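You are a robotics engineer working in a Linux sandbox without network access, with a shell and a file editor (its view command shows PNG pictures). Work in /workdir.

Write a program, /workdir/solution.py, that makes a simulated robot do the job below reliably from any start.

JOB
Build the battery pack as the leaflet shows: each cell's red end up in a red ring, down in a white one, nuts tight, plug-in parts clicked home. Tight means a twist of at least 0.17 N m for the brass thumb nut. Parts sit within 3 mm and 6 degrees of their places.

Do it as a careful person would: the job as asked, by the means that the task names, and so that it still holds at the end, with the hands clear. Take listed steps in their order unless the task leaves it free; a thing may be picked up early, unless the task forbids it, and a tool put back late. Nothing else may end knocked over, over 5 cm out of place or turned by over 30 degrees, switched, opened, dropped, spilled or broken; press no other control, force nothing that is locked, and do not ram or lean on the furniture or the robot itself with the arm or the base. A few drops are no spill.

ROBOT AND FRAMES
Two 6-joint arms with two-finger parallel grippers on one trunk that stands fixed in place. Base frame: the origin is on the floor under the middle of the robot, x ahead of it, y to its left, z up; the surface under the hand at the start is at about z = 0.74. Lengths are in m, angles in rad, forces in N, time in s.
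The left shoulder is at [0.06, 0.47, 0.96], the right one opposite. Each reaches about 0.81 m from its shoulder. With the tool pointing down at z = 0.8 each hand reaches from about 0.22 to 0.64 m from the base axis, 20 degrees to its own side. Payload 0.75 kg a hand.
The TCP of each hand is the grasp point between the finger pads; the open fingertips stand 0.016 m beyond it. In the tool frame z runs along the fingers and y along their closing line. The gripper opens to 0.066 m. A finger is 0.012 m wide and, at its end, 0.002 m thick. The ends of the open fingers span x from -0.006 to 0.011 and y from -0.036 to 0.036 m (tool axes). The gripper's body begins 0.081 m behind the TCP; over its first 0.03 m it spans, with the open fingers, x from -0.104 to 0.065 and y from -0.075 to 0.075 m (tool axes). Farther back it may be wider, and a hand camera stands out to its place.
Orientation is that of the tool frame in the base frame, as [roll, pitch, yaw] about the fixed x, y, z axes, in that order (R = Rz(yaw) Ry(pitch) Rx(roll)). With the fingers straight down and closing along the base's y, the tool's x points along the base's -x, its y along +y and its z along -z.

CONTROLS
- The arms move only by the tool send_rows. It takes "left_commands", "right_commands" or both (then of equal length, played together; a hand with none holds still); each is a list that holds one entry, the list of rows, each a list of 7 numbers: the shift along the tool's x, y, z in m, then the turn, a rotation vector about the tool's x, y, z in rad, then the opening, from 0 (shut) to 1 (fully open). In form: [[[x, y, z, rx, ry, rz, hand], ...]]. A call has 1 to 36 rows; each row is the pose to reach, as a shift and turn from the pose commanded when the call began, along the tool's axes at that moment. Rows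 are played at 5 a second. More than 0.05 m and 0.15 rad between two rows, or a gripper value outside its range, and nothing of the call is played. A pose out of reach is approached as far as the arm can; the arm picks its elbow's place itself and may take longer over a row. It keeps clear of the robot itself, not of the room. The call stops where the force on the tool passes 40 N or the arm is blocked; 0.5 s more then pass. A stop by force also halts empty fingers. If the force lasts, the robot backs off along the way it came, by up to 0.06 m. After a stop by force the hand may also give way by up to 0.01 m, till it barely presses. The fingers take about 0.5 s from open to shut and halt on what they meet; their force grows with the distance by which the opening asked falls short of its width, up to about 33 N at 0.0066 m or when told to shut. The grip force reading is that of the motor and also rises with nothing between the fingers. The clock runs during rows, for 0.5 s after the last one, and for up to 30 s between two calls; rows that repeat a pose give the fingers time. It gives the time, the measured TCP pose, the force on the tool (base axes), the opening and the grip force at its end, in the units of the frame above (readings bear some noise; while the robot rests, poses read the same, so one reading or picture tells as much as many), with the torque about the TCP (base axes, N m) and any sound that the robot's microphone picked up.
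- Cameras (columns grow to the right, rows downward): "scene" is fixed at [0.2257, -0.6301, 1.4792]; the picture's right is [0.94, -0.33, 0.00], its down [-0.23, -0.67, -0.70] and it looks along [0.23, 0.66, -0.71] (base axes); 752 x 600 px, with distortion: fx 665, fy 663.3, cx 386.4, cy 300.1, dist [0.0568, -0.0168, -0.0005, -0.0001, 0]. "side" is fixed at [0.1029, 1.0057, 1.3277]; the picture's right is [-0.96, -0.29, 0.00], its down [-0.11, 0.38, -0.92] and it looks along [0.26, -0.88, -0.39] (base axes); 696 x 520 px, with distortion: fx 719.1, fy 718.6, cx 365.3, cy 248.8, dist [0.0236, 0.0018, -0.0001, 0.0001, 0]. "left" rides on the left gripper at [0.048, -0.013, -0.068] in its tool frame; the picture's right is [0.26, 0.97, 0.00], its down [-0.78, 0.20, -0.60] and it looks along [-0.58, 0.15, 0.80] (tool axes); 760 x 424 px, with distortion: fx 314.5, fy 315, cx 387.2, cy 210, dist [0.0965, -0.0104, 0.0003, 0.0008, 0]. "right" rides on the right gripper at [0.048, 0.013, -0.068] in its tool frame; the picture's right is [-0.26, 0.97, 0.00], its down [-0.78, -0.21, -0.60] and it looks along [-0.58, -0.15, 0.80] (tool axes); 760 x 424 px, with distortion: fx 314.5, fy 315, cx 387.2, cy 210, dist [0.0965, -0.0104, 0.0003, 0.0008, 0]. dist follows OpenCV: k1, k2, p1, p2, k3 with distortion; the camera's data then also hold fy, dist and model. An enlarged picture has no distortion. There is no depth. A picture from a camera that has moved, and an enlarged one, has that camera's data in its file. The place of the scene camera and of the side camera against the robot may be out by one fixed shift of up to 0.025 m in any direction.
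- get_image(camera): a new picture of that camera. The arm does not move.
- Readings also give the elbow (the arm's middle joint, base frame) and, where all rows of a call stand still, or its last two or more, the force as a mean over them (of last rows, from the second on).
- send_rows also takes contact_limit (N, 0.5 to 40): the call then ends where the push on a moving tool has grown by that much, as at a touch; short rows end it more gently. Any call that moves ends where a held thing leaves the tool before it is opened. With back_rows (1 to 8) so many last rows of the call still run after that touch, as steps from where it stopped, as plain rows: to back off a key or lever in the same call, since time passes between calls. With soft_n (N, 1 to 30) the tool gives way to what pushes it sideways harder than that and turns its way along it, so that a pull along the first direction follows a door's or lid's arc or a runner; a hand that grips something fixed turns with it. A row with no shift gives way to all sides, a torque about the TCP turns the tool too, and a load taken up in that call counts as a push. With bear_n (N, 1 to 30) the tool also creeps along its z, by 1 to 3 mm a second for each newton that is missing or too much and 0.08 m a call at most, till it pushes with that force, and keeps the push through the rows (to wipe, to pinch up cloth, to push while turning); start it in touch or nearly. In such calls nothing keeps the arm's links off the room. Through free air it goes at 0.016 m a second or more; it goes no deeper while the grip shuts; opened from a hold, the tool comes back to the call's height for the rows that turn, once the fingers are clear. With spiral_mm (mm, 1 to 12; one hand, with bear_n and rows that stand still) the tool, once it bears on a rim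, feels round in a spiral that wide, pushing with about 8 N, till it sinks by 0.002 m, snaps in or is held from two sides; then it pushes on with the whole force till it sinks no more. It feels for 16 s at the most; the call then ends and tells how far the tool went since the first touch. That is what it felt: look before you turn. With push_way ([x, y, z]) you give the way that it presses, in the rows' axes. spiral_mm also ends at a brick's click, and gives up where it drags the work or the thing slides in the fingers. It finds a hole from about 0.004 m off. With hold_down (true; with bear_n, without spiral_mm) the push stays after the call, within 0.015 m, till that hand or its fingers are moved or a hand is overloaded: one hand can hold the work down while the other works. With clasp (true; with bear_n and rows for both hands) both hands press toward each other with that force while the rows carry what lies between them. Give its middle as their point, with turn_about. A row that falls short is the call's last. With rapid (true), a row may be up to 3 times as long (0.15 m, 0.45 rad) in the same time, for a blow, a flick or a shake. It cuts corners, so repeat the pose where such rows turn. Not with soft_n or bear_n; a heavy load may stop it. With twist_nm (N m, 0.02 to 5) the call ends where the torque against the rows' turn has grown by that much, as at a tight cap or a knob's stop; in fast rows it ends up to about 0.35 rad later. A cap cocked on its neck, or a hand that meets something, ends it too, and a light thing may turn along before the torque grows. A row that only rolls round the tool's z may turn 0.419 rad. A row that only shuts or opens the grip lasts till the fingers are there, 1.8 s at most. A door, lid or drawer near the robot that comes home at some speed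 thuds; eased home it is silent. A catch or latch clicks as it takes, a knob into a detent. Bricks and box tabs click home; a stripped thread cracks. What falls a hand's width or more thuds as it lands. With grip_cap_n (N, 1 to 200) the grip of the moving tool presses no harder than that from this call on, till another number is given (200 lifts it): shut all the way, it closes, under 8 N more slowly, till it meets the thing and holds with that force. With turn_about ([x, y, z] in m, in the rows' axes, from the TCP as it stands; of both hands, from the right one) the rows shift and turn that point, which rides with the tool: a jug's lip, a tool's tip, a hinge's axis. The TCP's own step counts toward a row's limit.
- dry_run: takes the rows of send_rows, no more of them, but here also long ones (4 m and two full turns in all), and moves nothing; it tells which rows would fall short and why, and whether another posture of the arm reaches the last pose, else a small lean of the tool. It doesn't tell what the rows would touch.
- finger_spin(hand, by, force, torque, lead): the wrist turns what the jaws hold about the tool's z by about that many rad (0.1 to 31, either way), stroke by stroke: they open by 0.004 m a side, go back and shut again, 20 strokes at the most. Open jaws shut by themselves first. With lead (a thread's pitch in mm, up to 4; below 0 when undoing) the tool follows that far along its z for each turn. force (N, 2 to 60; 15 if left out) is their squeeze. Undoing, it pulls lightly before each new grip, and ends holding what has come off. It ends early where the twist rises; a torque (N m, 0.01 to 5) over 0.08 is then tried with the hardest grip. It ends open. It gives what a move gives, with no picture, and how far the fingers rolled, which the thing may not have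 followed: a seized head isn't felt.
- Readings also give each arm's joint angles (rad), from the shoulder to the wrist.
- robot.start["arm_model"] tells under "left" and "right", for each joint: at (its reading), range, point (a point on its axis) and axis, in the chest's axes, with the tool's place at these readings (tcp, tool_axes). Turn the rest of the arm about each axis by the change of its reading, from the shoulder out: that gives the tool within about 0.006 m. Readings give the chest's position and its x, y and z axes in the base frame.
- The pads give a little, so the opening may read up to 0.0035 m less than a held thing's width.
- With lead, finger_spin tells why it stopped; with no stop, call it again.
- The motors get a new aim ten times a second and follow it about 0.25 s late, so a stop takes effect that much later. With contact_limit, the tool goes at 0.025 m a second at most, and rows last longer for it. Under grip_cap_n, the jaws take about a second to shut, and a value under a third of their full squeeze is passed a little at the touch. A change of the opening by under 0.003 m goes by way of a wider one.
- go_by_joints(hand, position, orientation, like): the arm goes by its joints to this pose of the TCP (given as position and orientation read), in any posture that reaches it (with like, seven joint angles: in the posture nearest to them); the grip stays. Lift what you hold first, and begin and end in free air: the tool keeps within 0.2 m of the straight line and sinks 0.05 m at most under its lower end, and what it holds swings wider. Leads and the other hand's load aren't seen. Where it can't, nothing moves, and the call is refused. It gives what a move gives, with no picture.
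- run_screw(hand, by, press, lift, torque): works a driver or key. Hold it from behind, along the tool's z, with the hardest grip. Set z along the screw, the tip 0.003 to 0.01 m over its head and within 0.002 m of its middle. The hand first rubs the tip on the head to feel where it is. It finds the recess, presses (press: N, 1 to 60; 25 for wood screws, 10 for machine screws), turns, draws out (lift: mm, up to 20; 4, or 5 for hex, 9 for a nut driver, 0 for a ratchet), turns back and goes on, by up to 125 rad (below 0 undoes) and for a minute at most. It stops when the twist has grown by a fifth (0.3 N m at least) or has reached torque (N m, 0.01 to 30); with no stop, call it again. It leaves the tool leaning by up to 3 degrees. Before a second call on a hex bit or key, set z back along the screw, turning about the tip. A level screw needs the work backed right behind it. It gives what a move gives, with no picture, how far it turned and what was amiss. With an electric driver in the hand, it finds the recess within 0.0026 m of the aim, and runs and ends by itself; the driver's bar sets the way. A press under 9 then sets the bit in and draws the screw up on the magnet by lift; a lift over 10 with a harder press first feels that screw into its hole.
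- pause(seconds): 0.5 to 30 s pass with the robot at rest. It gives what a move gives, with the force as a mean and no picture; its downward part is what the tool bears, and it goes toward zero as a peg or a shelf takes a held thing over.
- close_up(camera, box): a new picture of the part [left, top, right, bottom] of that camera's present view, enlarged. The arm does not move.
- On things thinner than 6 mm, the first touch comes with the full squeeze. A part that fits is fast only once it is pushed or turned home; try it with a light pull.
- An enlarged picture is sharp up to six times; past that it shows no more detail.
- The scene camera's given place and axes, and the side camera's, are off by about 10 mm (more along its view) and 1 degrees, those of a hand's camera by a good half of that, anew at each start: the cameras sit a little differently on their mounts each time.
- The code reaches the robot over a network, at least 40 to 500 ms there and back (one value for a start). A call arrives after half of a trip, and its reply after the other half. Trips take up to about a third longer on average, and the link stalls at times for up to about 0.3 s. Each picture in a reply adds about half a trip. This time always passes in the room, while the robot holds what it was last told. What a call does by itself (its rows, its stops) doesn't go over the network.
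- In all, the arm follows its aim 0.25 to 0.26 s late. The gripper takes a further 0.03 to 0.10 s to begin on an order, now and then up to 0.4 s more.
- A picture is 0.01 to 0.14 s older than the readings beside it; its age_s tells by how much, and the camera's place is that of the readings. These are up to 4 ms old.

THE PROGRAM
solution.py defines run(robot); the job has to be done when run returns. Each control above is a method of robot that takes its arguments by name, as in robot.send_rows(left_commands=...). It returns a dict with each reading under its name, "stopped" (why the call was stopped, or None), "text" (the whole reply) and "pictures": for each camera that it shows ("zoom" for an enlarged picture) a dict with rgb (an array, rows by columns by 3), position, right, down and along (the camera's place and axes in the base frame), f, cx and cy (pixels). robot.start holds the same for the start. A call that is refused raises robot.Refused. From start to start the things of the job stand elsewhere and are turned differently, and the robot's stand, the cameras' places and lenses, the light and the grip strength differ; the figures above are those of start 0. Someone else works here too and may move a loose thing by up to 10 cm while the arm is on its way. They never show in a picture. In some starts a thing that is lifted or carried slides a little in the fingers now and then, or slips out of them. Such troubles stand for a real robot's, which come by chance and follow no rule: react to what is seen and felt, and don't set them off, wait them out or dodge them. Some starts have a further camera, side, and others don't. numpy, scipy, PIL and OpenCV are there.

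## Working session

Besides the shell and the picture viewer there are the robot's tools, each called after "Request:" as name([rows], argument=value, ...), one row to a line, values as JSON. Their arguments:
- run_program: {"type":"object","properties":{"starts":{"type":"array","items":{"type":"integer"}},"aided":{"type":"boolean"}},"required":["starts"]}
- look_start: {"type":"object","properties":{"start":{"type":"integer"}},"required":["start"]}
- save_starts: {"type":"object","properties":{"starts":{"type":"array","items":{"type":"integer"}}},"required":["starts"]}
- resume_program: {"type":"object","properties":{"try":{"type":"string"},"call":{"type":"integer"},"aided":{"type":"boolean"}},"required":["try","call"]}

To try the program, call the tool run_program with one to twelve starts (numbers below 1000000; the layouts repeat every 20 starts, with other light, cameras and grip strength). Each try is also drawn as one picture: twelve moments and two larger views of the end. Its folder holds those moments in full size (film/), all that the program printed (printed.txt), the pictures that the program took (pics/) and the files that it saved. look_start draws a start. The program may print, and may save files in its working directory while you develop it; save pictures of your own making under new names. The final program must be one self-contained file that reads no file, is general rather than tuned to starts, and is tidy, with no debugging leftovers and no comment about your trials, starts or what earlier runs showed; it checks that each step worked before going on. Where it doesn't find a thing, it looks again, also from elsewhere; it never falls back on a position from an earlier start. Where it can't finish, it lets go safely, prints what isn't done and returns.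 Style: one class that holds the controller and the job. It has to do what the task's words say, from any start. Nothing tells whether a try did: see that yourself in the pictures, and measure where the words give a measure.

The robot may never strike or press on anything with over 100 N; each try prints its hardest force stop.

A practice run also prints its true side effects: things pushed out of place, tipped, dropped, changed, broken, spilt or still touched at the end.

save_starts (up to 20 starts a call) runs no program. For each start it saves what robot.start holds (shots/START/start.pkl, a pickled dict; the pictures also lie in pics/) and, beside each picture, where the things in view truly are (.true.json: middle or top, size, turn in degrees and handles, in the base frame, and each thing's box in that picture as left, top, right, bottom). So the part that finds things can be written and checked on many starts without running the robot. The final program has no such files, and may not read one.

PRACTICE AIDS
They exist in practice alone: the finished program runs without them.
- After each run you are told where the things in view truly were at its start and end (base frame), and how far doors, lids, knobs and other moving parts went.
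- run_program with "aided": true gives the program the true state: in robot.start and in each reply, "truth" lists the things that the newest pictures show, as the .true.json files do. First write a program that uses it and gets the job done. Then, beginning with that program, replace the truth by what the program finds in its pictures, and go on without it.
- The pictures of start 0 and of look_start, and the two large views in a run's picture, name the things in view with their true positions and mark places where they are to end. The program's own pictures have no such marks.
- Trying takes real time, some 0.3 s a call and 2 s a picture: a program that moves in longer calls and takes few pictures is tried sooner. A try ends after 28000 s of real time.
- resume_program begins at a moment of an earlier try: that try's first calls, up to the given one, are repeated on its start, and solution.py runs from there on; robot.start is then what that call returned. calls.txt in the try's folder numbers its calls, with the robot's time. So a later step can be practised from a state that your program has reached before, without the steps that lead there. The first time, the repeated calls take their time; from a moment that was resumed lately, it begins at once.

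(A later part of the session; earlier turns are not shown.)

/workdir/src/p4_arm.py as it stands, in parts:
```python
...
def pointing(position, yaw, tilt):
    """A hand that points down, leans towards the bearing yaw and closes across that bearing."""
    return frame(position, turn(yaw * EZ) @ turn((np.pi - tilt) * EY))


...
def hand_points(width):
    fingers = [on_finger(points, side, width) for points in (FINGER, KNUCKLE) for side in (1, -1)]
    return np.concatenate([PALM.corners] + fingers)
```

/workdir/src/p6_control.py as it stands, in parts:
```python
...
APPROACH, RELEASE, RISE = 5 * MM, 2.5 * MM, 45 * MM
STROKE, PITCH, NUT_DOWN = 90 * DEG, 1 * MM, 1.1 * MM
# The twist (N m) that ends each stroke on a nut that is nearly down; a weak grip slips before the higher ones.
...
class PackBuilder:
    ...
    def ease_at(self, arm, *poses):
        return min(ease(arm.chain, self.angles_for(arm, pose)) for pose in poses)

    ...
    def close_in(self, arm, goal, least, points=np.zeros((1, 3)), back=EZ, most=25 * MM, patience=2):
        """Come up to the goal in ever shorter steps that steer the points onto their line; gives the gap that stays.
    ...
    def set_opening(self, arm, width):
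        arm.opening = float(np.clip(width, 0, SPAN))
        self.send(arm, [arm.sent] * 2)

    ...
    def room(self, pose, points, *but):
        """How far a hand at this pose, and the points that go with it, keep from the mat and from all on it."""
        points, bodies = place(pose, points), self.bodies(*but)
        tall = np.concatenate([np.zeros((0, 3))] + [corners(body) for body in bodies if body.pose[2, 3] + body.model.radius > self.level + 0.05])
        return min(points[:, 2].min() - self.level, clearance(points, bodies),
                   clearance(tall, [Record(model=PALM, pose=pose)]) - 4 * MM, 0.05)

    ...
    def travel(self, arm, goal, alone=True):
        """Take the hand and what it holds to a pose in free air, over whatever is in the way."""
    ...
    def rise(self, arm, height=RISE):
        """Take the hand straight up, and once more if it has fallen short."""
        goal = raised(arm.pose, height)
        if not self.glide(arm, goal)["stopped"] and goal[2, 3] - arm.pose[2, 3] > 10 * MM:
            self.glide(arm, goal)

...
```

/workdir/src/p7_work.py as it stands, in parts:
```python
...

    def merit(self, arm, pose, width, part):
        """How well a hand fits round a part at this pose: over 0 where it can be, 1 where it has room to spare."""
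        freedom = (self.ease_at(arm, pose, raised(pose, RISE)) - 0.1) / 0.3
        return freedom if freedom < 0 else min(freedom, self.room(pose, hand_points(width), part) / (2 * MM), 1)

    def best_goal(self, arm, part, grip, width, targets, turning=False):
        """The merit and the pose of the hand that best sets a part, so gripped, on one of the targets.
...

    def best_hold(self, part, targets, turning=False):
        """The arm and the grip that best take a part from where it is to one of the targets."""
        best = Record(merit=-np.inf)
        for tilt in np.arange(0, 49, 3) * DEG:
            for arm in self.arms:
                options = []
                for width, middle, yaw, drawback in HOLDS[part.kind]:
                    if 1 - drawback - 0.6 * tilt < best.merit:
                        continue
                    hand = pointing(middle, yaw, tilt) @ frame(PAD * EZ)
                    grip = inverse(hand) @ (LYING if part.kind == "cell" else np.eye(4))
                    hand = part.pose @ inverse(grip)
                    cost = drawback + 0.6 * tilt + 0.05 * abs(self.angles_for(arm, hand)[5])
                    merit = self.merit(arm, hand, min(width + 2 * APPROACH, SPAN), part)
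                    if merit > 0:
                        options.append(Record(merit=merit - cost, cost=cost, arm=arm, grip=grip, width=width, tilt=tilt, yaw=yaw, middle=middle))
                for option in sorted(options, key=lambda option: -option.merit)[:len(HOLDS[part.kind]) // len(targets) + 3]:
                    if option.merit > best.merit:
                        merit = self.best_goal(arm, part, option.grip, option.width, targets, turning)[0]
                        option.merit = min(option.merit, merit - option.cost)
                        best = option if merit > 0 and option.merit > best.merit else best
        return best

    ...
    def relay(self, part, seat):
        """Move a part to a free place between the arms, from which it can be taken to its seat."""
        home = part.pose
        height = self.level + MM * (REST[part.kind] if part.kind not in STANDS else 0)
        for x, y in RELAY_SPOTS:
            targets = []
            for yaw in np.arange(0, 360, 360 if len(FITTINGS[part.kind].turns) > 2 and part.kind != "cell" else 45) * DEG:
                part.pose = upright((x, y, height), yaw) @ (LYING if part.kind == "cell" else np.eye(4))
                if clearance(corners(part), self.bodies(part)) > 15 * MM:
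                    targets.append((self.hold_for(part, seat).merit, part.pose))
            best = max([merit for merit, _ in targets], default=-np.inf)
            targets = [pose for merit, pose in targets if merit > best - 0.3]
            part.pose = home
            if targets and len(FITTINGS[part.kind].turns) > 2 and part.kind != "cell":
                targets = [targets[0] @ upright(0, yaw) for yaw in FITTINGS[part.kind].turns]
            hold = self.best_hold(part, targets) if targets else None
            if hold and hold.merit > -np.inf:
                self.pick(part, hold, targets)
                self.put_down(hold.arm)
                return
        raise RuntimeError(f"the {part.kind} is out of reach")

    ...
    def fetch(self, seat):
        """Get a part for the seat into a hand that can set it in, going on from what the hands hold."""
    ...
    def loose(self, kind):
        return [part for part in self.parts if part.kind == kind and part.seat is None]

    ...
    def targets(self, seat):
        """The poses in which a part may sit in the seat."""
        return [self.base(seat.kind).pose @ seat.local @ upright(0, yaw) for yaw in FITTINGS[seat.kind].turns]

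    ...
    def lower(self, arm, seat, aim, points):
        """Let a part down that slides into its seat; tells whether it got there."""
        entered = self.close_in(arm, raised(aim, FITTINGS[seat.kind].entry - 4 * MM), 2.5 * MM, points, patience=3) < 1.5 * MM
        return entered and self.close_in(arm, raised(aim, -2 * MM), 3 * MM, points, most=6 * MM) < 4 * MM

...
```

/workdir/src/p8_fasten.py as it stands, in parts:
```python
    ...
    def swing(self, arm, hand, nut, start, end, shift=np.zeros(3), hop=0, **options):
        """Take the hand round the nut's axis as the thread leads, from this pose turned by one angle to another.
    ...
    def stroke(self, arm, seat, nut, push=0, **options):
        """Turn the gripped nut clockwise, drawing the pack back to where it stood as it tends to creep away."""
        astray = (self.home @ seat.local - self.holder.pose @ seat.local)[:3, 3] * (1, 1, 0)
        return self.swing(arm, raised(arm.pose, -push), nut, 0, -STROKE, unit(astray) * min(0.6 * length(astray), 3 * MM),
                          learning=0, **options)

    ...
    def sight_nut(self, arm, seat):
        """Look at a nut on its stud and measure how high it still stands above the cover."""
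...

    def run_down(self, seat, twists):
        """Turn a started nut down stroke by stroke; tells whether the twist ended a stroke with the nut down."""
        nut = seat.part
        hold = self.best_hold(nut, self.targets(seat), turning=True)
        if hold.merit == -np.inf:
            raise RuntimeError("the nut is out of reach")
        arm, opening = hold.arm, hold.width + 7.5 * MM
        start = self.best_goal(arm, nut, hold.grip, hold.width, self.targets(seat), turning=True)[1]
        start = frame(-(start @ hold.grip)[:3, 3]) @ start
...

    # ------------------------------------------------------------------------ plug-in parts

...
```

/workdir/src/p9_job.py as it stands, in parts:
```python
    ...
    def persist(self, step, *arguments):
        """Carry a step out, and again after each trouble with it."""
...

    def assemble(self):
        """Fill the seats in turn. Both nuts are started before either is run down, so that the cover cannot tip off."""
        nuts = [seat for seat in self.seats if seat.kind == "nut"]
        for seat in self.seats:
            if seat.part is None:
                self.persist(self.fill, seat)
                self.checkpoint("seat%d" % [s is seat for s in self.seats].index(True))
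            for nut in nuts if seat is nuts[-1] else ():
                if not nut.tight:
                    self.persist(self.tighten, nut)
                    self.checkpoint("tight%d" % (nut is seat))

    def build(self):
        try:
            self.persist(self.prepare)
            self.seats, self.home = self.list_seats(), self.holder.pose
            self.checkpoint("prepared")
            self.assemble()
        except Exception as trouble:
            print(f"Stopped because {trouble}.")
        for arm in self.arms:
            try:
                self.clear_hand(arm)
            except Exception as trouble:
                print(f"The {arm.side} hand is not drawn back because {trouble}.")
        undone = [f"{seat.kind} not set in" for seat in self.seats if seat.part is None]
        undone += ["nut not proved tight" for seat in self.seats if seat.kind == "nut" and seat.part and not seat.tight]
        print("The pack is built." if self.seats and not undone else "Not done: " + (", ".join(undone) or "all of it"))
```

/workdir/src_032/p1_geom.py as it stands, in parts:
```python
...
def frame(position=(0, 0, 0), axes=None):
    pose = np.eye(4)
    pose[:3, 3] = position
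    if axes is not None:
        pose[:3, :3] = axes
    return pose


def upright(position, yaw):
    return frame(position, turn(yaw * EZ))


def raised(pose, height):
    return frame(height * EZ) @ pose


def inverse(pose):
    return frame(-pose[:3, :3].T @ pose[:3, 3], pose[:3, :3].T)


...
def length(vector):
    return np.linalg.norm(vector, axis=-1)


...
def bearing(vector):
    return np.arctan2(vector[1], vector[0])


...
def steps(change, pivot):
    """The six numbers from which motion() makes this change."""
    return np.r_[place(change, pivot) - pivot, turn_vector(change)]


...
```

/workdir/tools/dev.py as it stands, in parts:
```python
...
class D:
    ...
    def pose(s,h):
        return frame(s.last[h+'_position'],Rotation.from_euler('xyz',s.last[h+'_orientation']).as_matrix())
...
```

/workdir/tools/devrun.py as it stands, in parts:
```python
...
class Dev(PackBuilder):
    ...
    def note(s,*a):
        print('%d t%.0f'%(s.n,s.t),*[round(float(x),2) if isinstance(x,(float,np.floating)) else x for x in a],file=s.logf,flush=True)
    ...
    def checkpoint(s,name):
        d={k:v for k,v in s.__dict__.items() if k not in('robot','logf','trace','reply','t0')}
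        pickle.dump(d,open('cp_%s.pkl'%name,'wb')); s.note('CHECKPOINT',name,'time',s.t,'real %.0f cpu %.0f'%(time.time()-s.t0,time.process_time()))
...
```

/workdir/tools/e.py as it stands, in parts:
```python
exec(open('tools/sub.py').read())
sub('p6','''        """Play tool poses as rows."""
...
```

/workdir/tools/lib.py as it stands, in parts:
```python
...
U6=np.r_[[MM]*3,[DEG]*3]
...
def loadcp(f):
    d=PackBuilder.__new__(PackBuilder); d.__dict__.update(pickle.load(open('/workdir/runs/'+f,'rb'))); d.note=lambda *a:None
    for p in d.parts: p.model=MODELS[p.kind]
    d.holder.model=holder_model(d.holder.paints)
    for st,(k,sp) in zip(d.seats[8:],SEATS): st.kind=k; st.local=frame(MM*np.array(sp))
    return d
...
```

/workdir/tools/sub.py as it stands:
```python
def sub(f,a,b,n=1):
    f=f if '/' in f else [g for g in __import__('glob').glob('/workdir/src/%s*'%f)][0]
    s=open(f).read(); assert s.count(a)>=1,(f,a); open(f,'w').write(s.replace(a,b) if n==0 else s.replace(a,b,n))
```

View /workdir/v/m.png

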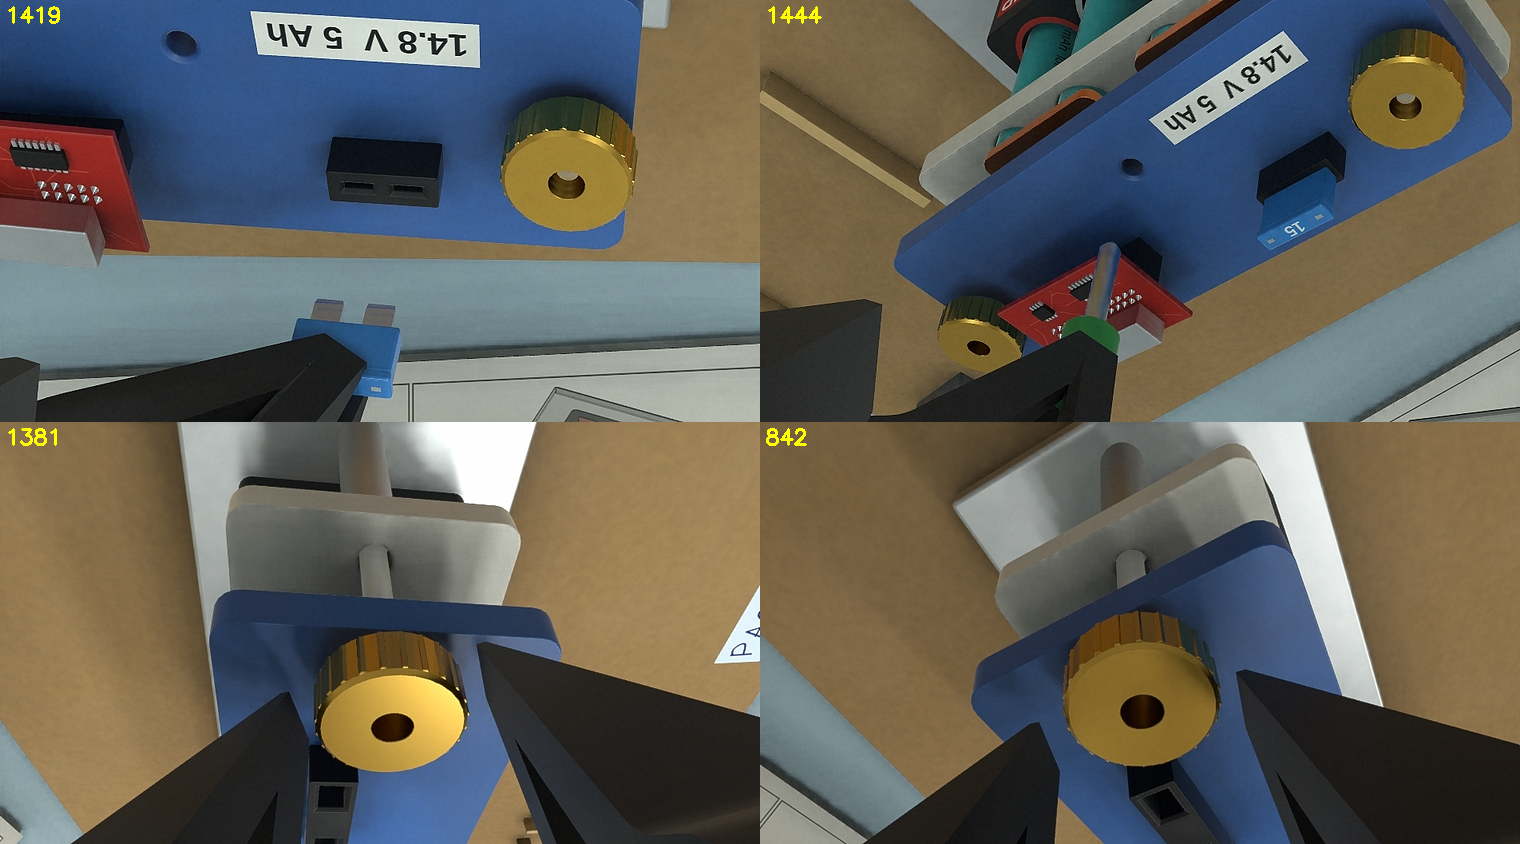

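```bash
cd /workdir; cat tools/plan.py; cat src/p4*; grep -n "PALM\|def hand_points" -A6 src/p5* | head -60
```

```text
exec(open('/workdir/tools/lib.py').read())
# dry planning of grips from checkpoints
class Stop(Exception): pass
for run in sys.argv[1:]:
    d=loadcp('032_start%s/cp_seat7.pkl'%run); out=[]
    def pick(part,hold,set_down=None):
        out.append('%s %s %.2f t%.0f y%.0f %s'%(part.kind,hold.arm.side[0],hold.merit,hold.tilt/DEG,hold.yaw/DEG,(hold.middle/MM).round().astype(int)))
        hold.arm.held,hold.arm.grip,hold.arm.held_width,hold.arm.set_down=part,hold.grip,hold.width,set_down
    def put_down(arm):
        m,goal=d.best_goal(arm,arm.held,arm.grip,arm.held_width,arm.set_down); arm.held.pose=goal@arm.grip; out.append('down %.2f %s'%(m,(arm.held.pose[:2,3]/MM).round())); arm.held=None
    d.pick,d.put_down=pick,put_down; t=time.time()
    for seat in d.seats[8:]:
        arm=d.fetch(seat); p=arm.held; p.pose=d.best_goal(arm,p,arm.grip,arm.held_width,d.targets(seat))[1]@arm.grip; p.seat=seat; seat.part=p; arm.held=None
    print(run,round(time.time()-t),' | '.join(out))
# ---------------------------------------------------------------------------- arms and hands
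# An arm's six angles are the waist's bearing, the dips of shoulder and elbow, the forearm's roll, the
# wrist's dip and its roll. A hand's frame has the tool's axes and lies midway between the fingertips.

FLANGE = np.array([[0, 0, 1], [0, 1, 0], [-1, 0, 0]], float)
TIPS = frame(MM * np.array([3, 0, 16]))
SPAN = 66 * MM
PAD = 5 * MM
ERROR_SIZES = np.r_[DEG * np.array([2, 2, 2, 3, 3, 5]), [8 * MM] * 3, [1.5 * DEG] * 3, [2 * MM] * 3, [0.6 * DEG] * 3]


def pointing(position, yaw, tilt):
    """A hand that points down, leans towards the bearing yaw and closes across that bearing."""
    return frame(position, turn(yaw * EZ) @ turn((np.pi - tilt) * EY))


def cell_hold(tilt):
    """The hand's pose, in the frame of a standing cell, that holds it by its upper end."""
    return pointing(23 * MM * EZ, 0, tilt) @ frame(PAD * EZ)


def make_chain(description, chest):
    """An arm's shoulder, link lengths and joint limits, from the robot's description of it."""
    at, limits, points, axes = (np.array(description[key], float)[[0, 1, 3, 4, 5, 6]]
                                for key in ("at", "range", "point", "axis"))
    tool = frame(description["tcp"], squared(description["tool_axes"]))
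    chain = Record(shoulder=place(chest, points[1]), limits=None,
                   links=length(np.diff([points[1], points[2], points[4], tool[:3, 3]], axis=0)))
    angles = joint_angles(chain, chest @ tool)
    signs = np.sign([axis @ turn_vector(forward(chain, angles + nudge) @ inverse(forward(chain, angles)))
                     for axis, nudge in zip(axes @ chest[:3, :3].T, 0.01 * np.eye(6))])
    chain.limits = np.sort(angles + signs * (limits.T - at), axis=0)
    return chain


def forward(chain, angles):
    upper = turn(angles[0] * EZ) @ turn(angles[1] * EY)
    fore = upper @ turn(angles[2] * EY)
    hand = fore @ turn(angles[3] * EX) @ turn(angles[4] * EY) @ turn(angles[5] * EX)
    return frame(chain.shoulder + chain.links @ [upper[:, 0], fore[:, 0], hand[:, 0]], hand @ FLANGE)


def joint_angles(chain, tool):
    """The angles, elbow up, that bring the tool to this pose or as near as the stretched arm gets."""
    upper, fore, hand = chain.links
    wrist = tool[:3, 3] - hand * tool[:3, 2] - chain.shoulder
    bend = np.arccos(np.clip((wrist @ wrist - upper ** 2 - fore ** 2) / (2 * upper * fore), -1, 1))
    dip = np.arctan2(-wrist[2], length(wrist[:2])) - np.arctan2(fore * np.sin(bend), upper + fore * np.cos(bend))
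    rest = (turn(bearing(wrist) * EZ) @ turn((dip + bend) * EY)).T @ tool[:3, :3] @ FLANGE.T
    return np.array([bearing(wrist), dip, bend, np.arctan2(rest[1, 0], -rest[2, 0]),
                     np.arccos(np.clip(rest[0, 0], -1, 1)), np.arctan2(rest[0, 1], rest[0, 2])])


def ease(chain, angles):
    """How far (rad) the angles keep from the joints' limits, a stretched elbow and a straight wrist."""
    return min((angles - chain.limits[0]).min(), (chain.limits[1] - angles).min(),
               angles[2] - 0.3, angles[4] - 0.35, 1.9 - abs(angles[3]))


def error_frames(chain, errors):
    """The displacements of an arm's foot and of its hand that are part of its eighteen errors."""
    return motion(errors[6:12], chain.shoulder), motion(errors[12:], np.zeros(3)) @ TIPS


def hand_pose(chain, errors, angles):
    foot, hand = error_frames(chain, errors)
    return foot @ forward(chain, angles + errors[:6]) @ hand


def hand_angles(chain, errors, pose):
    foot, hand = error_frames(chain, errors)
    return joint_angles(chain, inverse(foot) @ pose @ inverse(hand)) - errors[:6]


def box_points(low, high, spacing):
    """Points on the faces of a box."""
    grid = np.stack(np.meshgrid(*(np.linspace(a, b, 2 + int((b - a) / spacing)) for a, b in zip(low, high))), -1)
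    grid = grid.reshape(-1, 3)
    return grid[((grid == low) | (grid == high)).any(1)]


# One finger in mm, with y counted outwards from its pad.
FINGER = np.concatenate([box_points((-5 + 0.362 * z, -0.1 * z, z), (5 - 0.2 * z, 2.2 - 0.44 * z, z), 3 - 0.15 * z)
                         for z in (0, -2, -4, -7, -10, -14, -18, -23, -30, -38, -48, -60)])
KNUCKLE = np.array([(15.9 + 10.5 * np.cos(angle), y, -69.6 + 10.5 * np.sin(angle))
                    for angle in np.arange(12) * np.pi / 6 for y in (6, 29.5)])
FINGER_EDGES = (((4.96, 0.07, 0), (-4.96, 0.07, 0), (0, 0, -16), 6),
                ((-4.96, 0.07, 0), (-23.06, 5.1, -50), (0, 3, -16), 20),
                ((4.96, 2.2, 0), (10.96, 15.4, -30), (0, 0, -16), 14))
PALM = model(8, solid("black", oblong(169, 150, -22.5), -127, -97, edges=""),
             solid("black", oblong(37, 60, 43.5), -97, -78, edges=""))


def on_finger(points, side, width):
    return (MM * np.array(points, float) + width / 2 * EY) * (1, side, 1)


def hand_points(width):
    fingers = [on_finger(points, side, width) for points in (FINGER, KNUCKLE) for side in (1, -1)]
    return np.concatenate([PALM.corners] + fingers)
```

```bash
cd /workdir; cat > tools/t.py <<'E'
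exec(open('/workdir/tools/lib.py').read())
d=loadcp('038_start40/cp_end.pkl')
for p in d.parts:
    if p.seat is None: print(p.kind,p.pose[:3,3]/MM)
print(d.level, d.holder.pose[:3,3])
nut=min(d.loose('nut'),key=lambda p:p.pose[1,3])
for z in (nut.pose[2,3],d.level):
  nut.pose[2,3]=z
  for arm in d.arms:
    print(arm.side,z)
    for tilt in range(24,66,6):
        row=[]
        for yaw in range(-105,106,15):
            hand=pointing(nut.pose[:3,3]+9.5*MM*EZ,yaw*DEG,tilt*DEG)@frame(PAD*EZ)
            e=d.ease_at(arm,hand,raised(hand,RISE)); r=d.room(hand,hand_points(34*MM),nut)
            row.append('%5.2f/%4.1f'%(e,r/MM) if e>0 else '     -    ')
        print(tilt,' '.join(row))
E
python3 tools/t.py
```

```text
nut [614.84  84.35 745.58]
fuse [ 570.44 -203.26  749.31]
probe [ 571.5  -255.4   747.15]
board [ 571.62 -322.92  758.93]
nut [587.23  40.01 744.77]
0.7453104583907342 [ 0.5  -0.04  0.75]
left 0.744767529522106
24      -          -          -          -          -          -          -          -          -          -          -          -          -          -          -    
30      -          -          -          -      0.05/-17.2  0.04/-18.0      -          -          -          -          -          -          -          -          -    
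36      -          -          -      0.08/-7.5  0.13/-17.2  0.12/-18.3  0.07/-18.7      -          -          -          -          -          -          -          -    
42      -          -      0.02/ 1.9  0.13/-4.9  0.02/-17.2  0.04/-18.5  0.12/-18.9      -          -          -          -          -          -          -          -    
48      -          -      0.05/ 1.9  0.09/-3.3      -          -      0.14/-18.4  0.02/-18.7      -          -          -          -          -          -          -    
54      -          -      0.06/ 1.5  0.05/ 0.2      -          -      0.11/-18.2  0.03/-18.7      -          -          -          -          -          -          -    
60      -          -      0.05/-8.2  0.09/-8.2      -          -      0.14/-18.8  0.02/-18.9      -          -          -          -          -          -          -    
right 0.744767529522106
24      -          -          -          -          -          -          -          -          -          -          -          -          -          -          -    
30      -          -          -          -          -          -          -          -          -          -          -          -          -          -          -    
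36      -          -          -          -          -          -          -          -          -          -          -          -          -          -          -    
42      -          -          -          -          -          -          -          -          -          -          -          -          -          -          -    
48      -          -          -          -          -          -          -          -          -          -      0.00/-18.8      -          -          -          -    
54      -          -          -          -          -          -          -          -          -          -          -      0.01/-19.0      -          -          -    
60      -          -          -          -          -          -          -          -          -          -          -          -          -          -          -    
left 0.7453104583907342
24      -          -          -          -          -          -          -          -          -          -          -          -          -          -          -    
30      -          -          -          -      0.05/-17.2  0.04/-18.4      -          -          -          -          -          -          -          -          -    
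36      -          -          -      0.08/-7.0  0.13/-17.2  0.13/-18.0  0.07/-18.7      -          -          -          -          -          -          -          -    
42      -          -      0.02/ 2.4  0.13/-4.8  0.02/-17.2  0.04/-18.8  0.12/-18.9      -          -          -          -          -          -          -          -    
48      -          -      0.05/ 2.4  0.09/-3.2      -          -      0.14/-18.5  0.02/-18.9      -          -          -          -          -          -          -    
54      -          -      0.06/ 2.0  0.05/ 0.5      -          -      0.11/-18.5  0.03/-18.6      -          -          -          -          -          -          -    
60      -          -      0.05/-7.7  0.09/-7.7      -          -      0.14/-18.9  0.02/-19.0      -          -          -          -          -          -          -    
right 0.7453104583907342
24      -          -          -          -          -          -          -          -          -          -          -          -          -          -          -    
30      -          -          -          -          -          -          -          -          -          -          -          -          -          -          -    
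36      -          -          -          -          -          -          -          -          -          -          -          -          -          -          -    
42      -          -          -          -          -          -          -          -          -          -          -          -          -          -          -    
48      -          -          -          -          -          -          -          -          -          -      0.00/-19.0      -          -          -          -    
54      -          -          -          -          -          -          -          -          -          -          -      0.01/-18.9      -          -          -    
60      -          -          -          -          -          -          -          -          -          -          -          -          -          -          -    
```

```bash
cd /workdir; cat > tools/t.py <<'E'
exec(open('/workdir/tools/lib.py').read())
d=loadcp('038_start40/cp_end.pkl')
print(d.left.chain.links,d.left.chain.limits)
nut=min(d.loose('nut'),key=lambda p:p.pose[1,3]); d.parts=[p for p in d.parts if p.seat is not None or p is nut or p.kind!='nut']
pts=hand_points(34*MM)
print('      '+' '.join('%5.2f'%y for y in np.arange(.14,-.061,-.02)))
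for x in np.arange(.56,.69,.015):
  row=[]
  for y in np.arange(.14,-.061,-.02):
    nut.pose[:3,3]=(x,y,d.level); best=-9
    c=[]
    for arm in d.arms:
      for tilt in range(18,67,3):
        for yaw in range(-105,106,15):
            hand=pointing(nut.pose[:3,3]+9.5*MM*EZ,yaw*DEG,tilt*DEG)@frame(PAD*EZ)
            e=d.ease_at(arm,hand,raised(hand,RISE))
            if e>-.3: c.append((e,tilt,hand))
    for e,tilt,hand in sorted(c,key=lambda t:-t[0]):
        if d.room(hand,pts,nut)>0: best=e; break
    row.append('%5.2f'%best if best>-9 else '    -')
  print('%.3f'%x,' '.join(row))
E
time python3 tools/t.py
```

```text
[0.31 0.3  0.2 ] [[-3.05 -3.19 -0.16 -3.05 -1.83 -3.06]
 [ 3.05 -0.15  2.91  3.05  2.2   3.05]]
       0.14  0.12  0.10  0.08  0.06  0.04  0.02  0.00 -0.02 -0.04 -0.06
0.560  0.32  0.30  0.28  0.25  0.21     -     -     -     -     -     -
0.575  0.30  0.28  0.25  0.23  0.19  0.00 -0.30 -0.30     -     -     -
0.590  0.27  0.25  0.22  0.20  0.17  0.06  0.00 -0.30 -0.30     - -0.30
0.605  0.24  0.22  0.20  0.17  0.13  0.08 -0.08 -0.30 -0.30 -0.30 -0.30
0.620  0.22  0.19  0.17  0.14  0.10  0.05 -0.30 -0.30 -0.30 -0.30 -0.30
0.635  0.19  0.17  0.13  0.10  0.07 -0.01 -0.08 -0.30 -0.30 -0.30 -0.06
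0.650  0.16  0.13  0.09  0.06  0.03 -0.01 -0.24 -0.30 -0.30 -0.30 -0.21
0.665  0.12  0.09  0.05  0.02 -0.02 -0.07 -0.18 -0.30 -0.30 -0.12 -0.05
0.680  0.08  0.05  0.02 -0.02 -0.06 -0.17 -0.30 -0.30 -0.30 -0.19 -0.07
real	1m4.633s
user	1m4.705s
sys	0m0.068s
```

```bash
cd /workdir; sed -n 138,171p runs/038_start40/log.txt | cut -c1-120; echo; sed -n 165,198p runs/038_start41/log.txt | cut -c1-120; echo;  sed -n 403,441p runs/038_start41/log.txt | cut -c1-120
```

```text
122 t230 fit v0122 cell 0.58 102 [ 0.8  1.5 -1.7  0.2  0.   0. ] [0.1 0.3 0.1 0.2 1.8 2.4]
122 t230 red end 0 1.0
123 t233   step right 25.0 [ -0.3 -17.9   9.7  -0.2  -0.2   0.1] [-5.3, -6.0, 3.1]
124 t234   step right 11.18 [-0.3 -7.9  4.6 -0.1 -0.1  0. ] [-5.9, -5.8, 2.6]
125 t235   step right 9.0 [ 0.8 -1.9 -0.2  0.1  0.1  0. ] [-5.9, -5.6, 2.3]
126 t236   step right 2.0 [-0.4  1.7 -1.   0.1 -0.   0.1] [-5.4, -6.5, 2.7]
127 t238 gripped cell 16.8
132 t251 fit v0132 cell 0.9 110 [ 1.   1.   0.3 -0.1  0.2  0. ] [0.2 0.2 0.2 0.1 0.1 1.5]
132 t251 grip [ 8.4  0.1 14.3] [-24.5  -0.1 -51.8]
132 t251 pack v0132 0.92 281 [ 0.3 -0.1  0.1 -0.1  0.2  0.1] [0.2 0.2 0.3 0.2 0.1 0.1]
132 t251 base v0132 0.91 202 [ 0.  0. -0. -0.  0.  0.] [0.1 0.1 0.2 0.1 0.1 0.1]
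133 t254   step right 24.45 [-0.1  0.4 21.  -0.2  0.1 -0.1] [1.2, 2.5, 1.8]
134 t255   step right 11.52 [-0.7 -1.4  8.7 -0.2 -0.1  0. ] [-0.6, -0.4, 2.3]
135 t256   step right 8.67 [ 1.2 -0.5  1.  -0.  -0.2  0. ] [1.6, 2.2, 3.1]
136 t257   step right 2.0 [ 0.8 -0.8 -1.6  0.  -0.1 -0. ] [2.4, 1.7, 2.7]
137 t257 fit v0137 cell 0.96 124 [-0.  -0.   0.  -0.1  0.   0. ] [0.2 0.2 0.1 0.1 0.2 1.5]
137 t257 grip [ 8.5  0.1 14.2] [-24.5  -0.1 -51.8]
137 t257 pack v0137 0.95 400 [-0.   0.   0.2 -0.1  0.1 -0.1] [0.1 0.1 0.1 0.1 0.1 0.1]
137 t257 base v0137 0.96 326 [-0.  0. -0. -0. -0. -0.] [0.1 0.1 0.1 0.1 0.1 0.1]
138 t259   step right 5.49 [-0.  -0.4  5.2 -0.   0.1 -0.1] [2.5, 1.9, 2.3]
139 t260   step right 2.85 [-0.6  0.4  2.9 -0.   0.1 -0.1] [0.7, 0.0, 2.5]
140 t262   step right 2.5 [-0.6  0.7 -0.9 -0.1  0.2  0. ] [-0.5, -0.3, 2.4]
140 t262 entry
141 t263   step right 2.5 [-0.2  0.5  0.2 -0.2  0.1 -0. ] [-0.4, -0.9, 2.9]
142 t264   step right 6.0 [-0.4  0.4 13.7 -0.   0.1 -0. ] [1.4, 1.8, 2.9]
143 t265   step right 6.0 [-0.1  0.4  7.8 -0.1  0.1  0. ] [-0.6, 0.8, 3.1]
144 t267   step right 4.29 [-0.1  0.3  5.5 -0.   0.   0. ] [1.5, 2.5, 3.0]
145 t268   step right 3.04 [-0.2  0.6  1.9 -0.1  0.   0.1] [0.8, 0.8, 5.0]
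146 t269   step right 2.0 [ 0.3  1.   1.8  0.1 -0.1  0.1] [1.7, 3.1, 10.1]
147 t270   step right 2.0 [ 0.6  1.3  1.9  0.2 -0.2  0.1] [-0.3, 0.0, 10.3]
150 t274 pack v0150 0.91 357 [-0.2  0.4 -0.1 -0.1  0.1  0. ] [0.1 0.1 0.1 0.1 0.1 0.1]
150 t274 base v0150 0.95 294 [-0.  0. -0. -0. -0. -0.] [0.1 0.1 0.1 0.1 0.1 0.1]
150 t274 fit v0150 cell 0.88 105 [-0.3  0.2 -0.3  0.3 -0.3 -0. ] [0.3 0.2 0.2 0.2 0.3 1.5]
150 t274 CHECKPOINT seat1 time 274.3 real 321 cpu 30

155 t294 tilt 25.0
159 t305 fit v0159 cell 0.71 126 [ 2.2  3.7  0.9  1.  -0.3 -0.2] [0.1 0.3 0.1 0.2 1.8 2.4]
159 t305 red end 1 1.0
160 t308   step right 25.0 [ -1.5 -18.1   9.1   0.2  -0.1  -0.1] [-4.0, -5.2, 2.2]
161 t309   step right 11.16 [ 0.4 -7.7  5.8  0.1  0.4 -0.1] [-5.6, -5.5, 2.6]
162 t310   step right 9.0 [-0.8 -0.6 -1.2 -0.1 -0.   0.2] [-4.5, -4.7, 3.3]
163 t312 gripped cell 16.8
168 t326 fit v0168 cell 0.92 123 [ 0.5  0.6 -0.3 -0.  -0.   0. ] [0.2 0.1 0.1 0.1 0.1 1.5]
168 t326 grip [ 7.2 -0.  15.9] [-24.1   0.1 -52. ]
168 t326 pack v0168 0.95 247 [-0.3 -0.1  0.2 -0.2  0.2  0.1] [0.2 0.2 0.3 0.1 0.1 0.2]
168 t326 base v0168 0.92 148 [ 0.  0. -0. -0.  0.  0.] [0.1 0.1 0.2 0.1 0.1 0.1]
169 t328   step right 24.06 [-0.6 -1.1 19.  -0.4  0.2 -0.2] [0.1, -0.6, 2.6]
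170 t330   step right 10.44 [-0.3  0.5  7.7 -0.1 -0.1  0.3] [1.4, 0.4, 2.2]
171 t331   step right 7.67 [-1.1 -0.1 -0.6  0.2  0.3  0.1] [-3.7, -4.5, 2.4]
172 t331 fit v0172 cell 0.92 99 [ 0.   0.  -0.  -0.1  0.1  0. ] [0.2 0.1 0.1 0.1 0.1 1.5]
172 t331 grip [ 7.2 -0.  15.9] [-24.2   0.1 -51.9]
172 t331 pack v0172 0.98 320 [-0.1 -0.1  0.  -0.1  0.1 -0. ] [0.1 0.1 0.1 0.1 0.1 0.1]
172 t331 base v0172 0.97 273 [ 0.  0. -0.  0.  0.  0.] [0.1 0.1 0.1 0.1 0.1 0.1]
173 t333   step right 6.09 [-0.4 -0.   5.   0.1  0.3 -0.1] [-6.2, -6.8, 0.6]
174 t335   step right 2.75 [-0.  -0.4  2.3 -0.1  0.3 -0. ] [-3.1, -2.1, 2.2]
175 t336   step right 2.27 [ 0.8  0.  -0.2  0.1  0.1  0.1] [1.7, 2.2, 2.5]
175 t336 entry
176 t338   step right 2.5 [-0.  -0.3  1.2 -0.1  0.2  0. ] [-3.0, -3.1, 1.9]
177 t339   step right 2.0 [-0.1 -0.4  0.9 -0.2  0.2 -0. ] [-1.6, -2.1, 1.9]
178 t340   step right 6.0 [ 0.1  0.2 16.7 -0.1  0.2 -0. ] [-0.3, -0.8, 3.6]
179 t342   step right 6.0 [ 0.4 -0.1 10.3 -0.3  0.1 -0. ] [0.2, 0.9, 2.8]
180 t343   step right 5.67 [ 0.4  0.2  4.3 -0.3  0.1 -0.1] [-0.4, 0.6, 2.6]
181 t345   step right 3.0 [ 0.5  0.   1.8 -0.2  0.  -0.2] [1.2, 0.0, 4.5]
182 t346   step right 2.0 [ 0.6  0.1  1.8 -0.1  0.  -0.1] [-2.7, -3.4, 7.5]
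183 t348   step right 2.0 [ 0.7  0.2  1.7 -0.1  0.  -0.1] [-4.1, -5.3, 8.4]
186 t352 pack v0186 0.95 325 [ 0.2  0.4 -0.3 -0.1  0.1  0. ] [0.1 0.1 0.1 0.1 0.1 0.1]
186 t352 base v0186 0.99 252 [ 0.  0. -0. -0. -0.  0.] [0.1 0.1 0.1 0.1 0.1 0.1]
186 t352 fit v0186 cell 0.9 117 [-0.2 -0.1 -0.1  0.1 -0.  -0. ] [0.2 0.2 0.2 0.2 0.3 1.5]
186 t352 CHECKPOINT seat1 time 351.9 real 409 cpu 34

385 t759 base v0385 0.91 419 [-0.  -0.   0.1 -0.   0.   0. ] [0.1 0.  0.1 0.1 0.1 0.1]
386 t762   step right 6.5 [-0.4  0.5  5.3 -1.2 -0.2 -0.1] [-0.4, 0.5, 4.1]
387 t764   step right 2.92 [-0.3  0.3  1.6 -0.6  0.3 -0.3] [0.8, 0.9, 2.5]
388 t765   step right 2.0 [ 0.7 -0.2 -0.5 -0.5  0.1 -0.2] [-0.3, 0.9, 2.5]
388 t765 entry
389 t766   step right 2.5 [ 0.7 -0.3  1.5 -0.5  0.1 -0.2] [1.1, 0.1, 1.9]
390 t768   step right 2.0 [ 0.7  0.3 -0.2 -0.3  0.1  0.2] [-6.2, -6.5, 2.5]
391 t769   step right 6.0 [ 1.2  0.6 15.  -0.2  0.1  0.1] [1.2, 2.6, 3.6]
392 t771   step right 6.0 [ 1.3  1.  10.1 -0.2 -0.1  0.1] [2.0, 1.9, 4.3]
393 t772   step right 5.53 [ 1.5  1.   8.7  0.1  0.  -0.2] [-0.2, -0.8, 9.1]
394 t773   step right 4.78 [ 2.1  1.4  7.1  0.3 -0.3  0.1] [-1.1, -2.2, 11.8]
398 t778 fit v0398 cell 0.56 46 [ 1.3 -1.3 -0.   0.6  1.6 -0.4] [0.3 0.2 0.2 0.2 0.2 1.5]
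398 t778 grip [ 3.8 -1.2 22.6] [19.1  1.5 54. ]
398 t778 pack v0398 0.92 788 [-2.4 -2.3 -0.5  0.   0.  -0.1] [0.1 0.1 0.2 0.1 0.1 0.1]
398 t778 base v0398 0.91 362 [-0.  -0.   0.1 -0.  -0.  -0. ] [0.1 0.1 0.2 0.1 0.1 0.1]
399 t782   step right 25.0 [-2.1  0.7 25.6  0.1  0.   0.1] [7.4, 7.5, -1.0]
400 t783   step right 14.06 [-0.3  0.6 11.   0.  -0.  -0.4] [-0.4, -0.5, 2.4]
401 t785   step right 10.0 [-0.4 -0.9  1.  -0.3 -0.1  0.1] [-0.3, 0.0, 2.4]
402 t785 fit v0402 cell 0.73 67 [-1.4  1.2  0.1 -1.1 -1.2  0.4] [0.3 0.3 0.2 0.2 0.2 1.5]
402 t785 grip [ 3.7 -0.  22.4] [19.2 -0.1 54. ]
402 t785 pack v0402 0.91 687 [-0.1  0.  -0.1 -0.  -0.  -0.1] [0.1 0.  0.1 0.1 0.1 0.1]
402 t785 base v0402 0.92 448 [-0.  -0.   0.1 -0.   0.   0. ] [0.1 0.  0.1 0.1 0.1 0.1]
403 t788   step right 6.86 [-0.2  0.9  6.2 -0.4 -0.4 -0. ] [0.3, 0.9, 3.2]
404 t789   step right 3.43 [-0.1 -0.   2.7 -0.1 -0.1 -0.3] [0.0, 1.1, 2.6]
405 t790   step right 2.5 [-0.5 -0.5 -0.2 -0.3 -0.   0.1] [-2.2, -0.7, 1.4]
405 t790 entry
406 t792   step right 2.5 [ 0.2  0.6  2.5 -0.  -0.3  0.1] [1.3, 0.8, 3.1]
407 t793   step right 2.5 [ 0.1  0.4  0.5  0.1 -0.2 -0. ] [-4.8, -4.1, 2.8]
408 t794   step right 6.0 [ 1.1  0.7 14.7  0.1 -0.1 -0.1] [-1.3, -1.3, 1.8]
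409 t796   step right 6.0 [ 1.3  0.9 10.6  0.3 -0.3 -0.3] [0.1, 2.3, 5.2]
410 t797   step right 5.85 [ 1.6  1.4  8.9  0.4 -0.4 -0.3] [-1.7, -0.5, 9.0]
411 t798   step right 4.89 [ 2.2  1.9  6.9  0.5 -0.5  0.2] [-1.9, -0.7, 13.0]
412 t800   step right 3.81 [ 2.7  2.2  5.1  0.6 -0.7  0.3] [-2.1, -1.2, 12.0]
413 t801   step right 3.0 [ 2.6  2.4  4.1  0.7 -0.6 -0.2] [1.8, 2.0, 14.2]
414 t803   step right 3.0 [ 2.7  2.2  3.1  0.6 -0.5 -0.2] [4.6, 5.2, 15.4]
417 t807 pack v0417 0.91 612 [-0.   0.  -0.2 -0.  -0.   0. ] [0.1 0.  0.1 0.1 0.1 0.1]
417 t807 base v0417 0.9 468 [ 0. -0.  0. -0.  0. -0.] [0.1 0.  0.1 0.1 0.1 0.1]
417 t807 fit v0417 cell 0.94 85 [-0.7 -0.7  1.   0.1  0.1 -0. ] [0.3 0.2 0.2 0.3 0.3 1.5]
417 t807 CHECKPOINT seat6 time 807.1 real 954 cpu 62
```

```bash
cd /workdir; cat > tools/t.py <<'E'
exec(open('tools/sub.py').read())
sub('p7','''    def merit(self, arm, pose, width, part):
        """How well a hand fits round a part at this pose: over 0 where it can be, 1 where it has room to spare."""
        freedom = (self.ease_at(arm, pose, raised(pose, RISE)) - 0.1) / 0.3''','''    def merit(self, arm, pose, width, part, strained=False):
        """How well a hand fits round a part at this pose: over 0 where it can be, 1 where it has room to spare."""
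        freedom = (self.ease_at(arm, pose, raised(pose, RISE)) - (0.025 if strained else 0.1)) / 0.3''')
sub('p7','''    def best_hold(self, part, targets, turning=False):
        """The arm and the grip that best take a part from where it is to one of the targets."""
        best = Record(merit=-np.inf)
        for tilt in np.arange(0, 49, 3) * DEG:''','''    def best_hold(self, part, targets, turning=False, strained=False):
        """The arm and the grip that best take a part from where it is to one of the targets.

        Strained, the arm may pick it up at the very edge of its reach."""
        best = Record(merit=-np.inf)
        for tilt in np.arange(0, 55 if strained else 49, 3) * DEG:''')
sub('p7','min(width + 2 * APPROACH, SPAN), part)\n                    if merit > 0:','min(width + 2 * APPROACH, SPAN), part, strained)\n                    if merit > 0:')
sub('p7','hold = self.best_hold(part, targets) if targets else None','hold = self.best_hold(part, targets, strained=True) if targets else None')
sub('p7','''        """Let a part down that slides into its seat; tells whether it got there."""''','''        """Let a part down that slides into its seat; tells whether it got there. A cell may slide the last bit alone."""''')
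sub('p7','''        return entered and self.close_in(arm, raised(aim, -2 * MM), 3 * MM, points, most=6 * MM) < 4 * MM''','''        enough = (12 if seat.kind == "cell" else 4) * MM
        return entered and self.close_in(arm, raised(aim, -2 * MM), 3 * MM, points, most=6 * MM) < enough''')
sub('p6','STROKE, PITCH, NUT_DOWN = 90 * DEG, 1 * MM, 1.1 * MM','STROKE, PITCH, NEARLY_DOWN = 90 * DEG, 1 * MM, 0.9 * MM')
s=open('src/p8_fasten.py').read()
a=s.index('    def run_down('); b=s.index('    # ------------------------------------------------------------------------ plug-in')
s=s[:a]+'''    def regrips(self, seat):
        """Bring a hand to a started nut; yields the arm each time that its open fingers stand round it for a stroke."""
        nut = seat.part
        hold = self.best_hold(nut, self.targets(seat), turning=True)
        if hold.merit == -np.inf:
            raise RuntimeError("the nut is out of reach")
        arm = hold.arm
        start = self.best_goal(arm, nut, hold.grip, hold.width, self.targets(seat), turning=True)[1]
        start = frame(-(start @ hold.grip)[:3, 3]) @ start
        self.note("tighten", arm.side, hold.merit, hold.tilt / DEG, bearing(start[:3, 1]) / DEG - 90)
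        arm.opening = hold.width + 7.5 * MM
        self.travel(arm, upright(nut.pose[:3, 3] + 35 * MM * EZ, -STROKE) @ start)
        self.sight_nut(arm, seat)
        self.close_in(arm, upright(nut.pose[:3, 3] + 2 * MM * EZ, -STROKE) @ start, 6 * MM)
        misses = 0
        while misses < 8:
            hop = max(4 * MM - seat.height, 0)
            self.swing(arm, frame(nut.pose[:3, 3]) @ start, nut, -STROKE, 0, hop=hop, learning=0.4)
            self.sight_nut(arm, seat)
            miss = (inverse(arm.pose) @ frame(nut.pose[:3, 3]) @ start)[:3, 3]
            self.note("REGRIP height", seat.height / MM, "miss", miss / MM, "holder", self.holder.pose[:2, 3] / MM, bearing(self.holder.pose[:3, 0]) / DEG, "sag", arm.sag * 1e3)
            misses = misses + 1 if length(miss / (2.5, 1.8, 2.5)) > 1 * MM else 0
            if misses:
                self.swing(arm, frame(nut.pose[:3, 3]) @ start, nut, 0, -STROKE, hop=hop, learning=0)
            else:
                yield arm
        raise RuntimeError("the fingers do not get round the nut")

    def turn_nut(self, arm, seat, **options):
        """Grip the nut, give it a stroke and let go; tells whether the stroke was stopped."""
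        opening = arm.opening
        self.set_opening(arm, 0)
        if abs(arm.width - HOLDS["nut"][0][0]) > 3.5 * MM:
            raise RuntimeError("the fingers missed the nut")
        before = arm.pose
        reply = self.stroke(arm, seat, seat.part, 2 * MM * (seat.height > 6 * MM), **options)
        self.note("STROKE", steps(arm.pose @ inverse(before), seat.part.pose[:3, 3]) / U6, reply[arm.side + "_force"], list(reply[arm.side + "_ft_torque"]), reply[arm.side + "_grip_force"], options, reply["stopped"])
        self.set_opening(arm, opening)
        return bool(reply["stopped"])

    def run_down(self, seat):
        """Turn a started nut until it is seen just above the cover."""
        heights = []
        for arm in self.regrips(seat):
            heights.append(seat.height)
            if np.mean(heights[-2:]) < NEARLY_DOWN:
                return self.rise(arm)
            if len(heights) > 12 and np.mean(heights[-13:-10]) - np.mean(heights[-3:]) < PITCH:
                raise RuntimeError("the nut does not go down")
            self.turn_nut(arm, seat)

    def tighten(self, seat, twists):
        """Turn a nut that is down until one of the twists, each tried for one stroke, is reached."""
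        for twist, arm in zip(twists, self.regrips(seat)):
            seat.tight = self.turn_nut(arm, seat, twist_nm=twist)
            if seat.tight:
                break
        self.note("TIGHT", seat.tight)
        self.rise(arm)

'''+s[b:]
open('src/p8_fasten.py','w').write(s)
s=open('src/p9_job.py').read()
a=s.index('    def assemble('); b=s.index('    def build(')
s=s[:a]+'''    def fasten(self, nuts):
        """Run both nuts down before either is tightened, so that the cover stays level; then check each once more."""
        for nut in nuts:
            self.persist(self.run_down, nut)
        self.checkpoint("down")
        for twists in (TWISTS + PROOFS, PROOFS):
            for nut in reversed(nuts):
                self.persist(self.tighten, nut, twists)
        self.checkpoint("tight")

    def assemble(self):
        nuts = [seat for seat in self.seats if seat.kind == "nut"]
        for seat in self.seats:
            if seat.part is None:
                self.persist(self.fill, seat)
                self.checkpoint("seat%d" % [s is seat for s in self.seats].index(True))
            if seat is nuts[-1] and not seat.tight:
                self.fasten(nuts)

'''+s[b:]
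open('src/p9_job.py','w').write(s)
E
python3 tools/t.py; grep -n "NUT_DOWN" src/*; cat > tools/t.py <<'E'
exec(open('/workdir/tools/lib.py').read())
d=loadcp('038_start40/cp_end.pkl'); out=[]
def pick(part,hold,set_down=None):
    out.append('%s %s %.2f t%.0f y%.0f %s'%(part.kind,hold.arm.side[0],hold.merit,hold.tilt/DEG,hold.yaw/DEG,(hold.middle/MM).round().astype(int)))
    hold.arm.held,hold.arm.grip,hold.arm.held_width,hold.arm.set_down=part,hold.grip,hold.width,set_down
def put_down(arm):
    m,goal=d.best_goal(arm,arm.held,arm.grip,arm.held_width,arm.set_down); arm.held.pose=goal@arm.grip; out.append('down %.2f %s'%(m,(arm.held.pose[:2,3]/MM).round())); arm.held=None
d.pick,d.put_down=pick,put_down; t=time.time()
try:
  for seat in d.seats[12:]:
    arm=d.fetch(seat); p=arm.held; p.pose=d.best_goal(arm,p,arm.grip,arm.held_width,d.targets(seat))[1]@arm.grip; p.seat=seat; seat.part=p; arm.held=None
finally: print(round(time.time()-t),' | '.join(out))
E
python3 tools/t.py
```

```text
19 nut l -0.45 t45 y210 [ 0  0 10] | down 0.56 [385.   0.] | nut l 0.20 t30 y120 [ 0  0 10] | nut l 0.05 t36 y270 [ 0  0 10] | down 0.63 [385.  -0.] | nut r 0.73 t15 y330 [ 0  0 10] | board r 0.39 t18 y90 [0 8 6] | fuse r -0.05 t39 y0 [ 0  0 17] | probe r 0.64 t24 y270 [ 0  0 38]
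```

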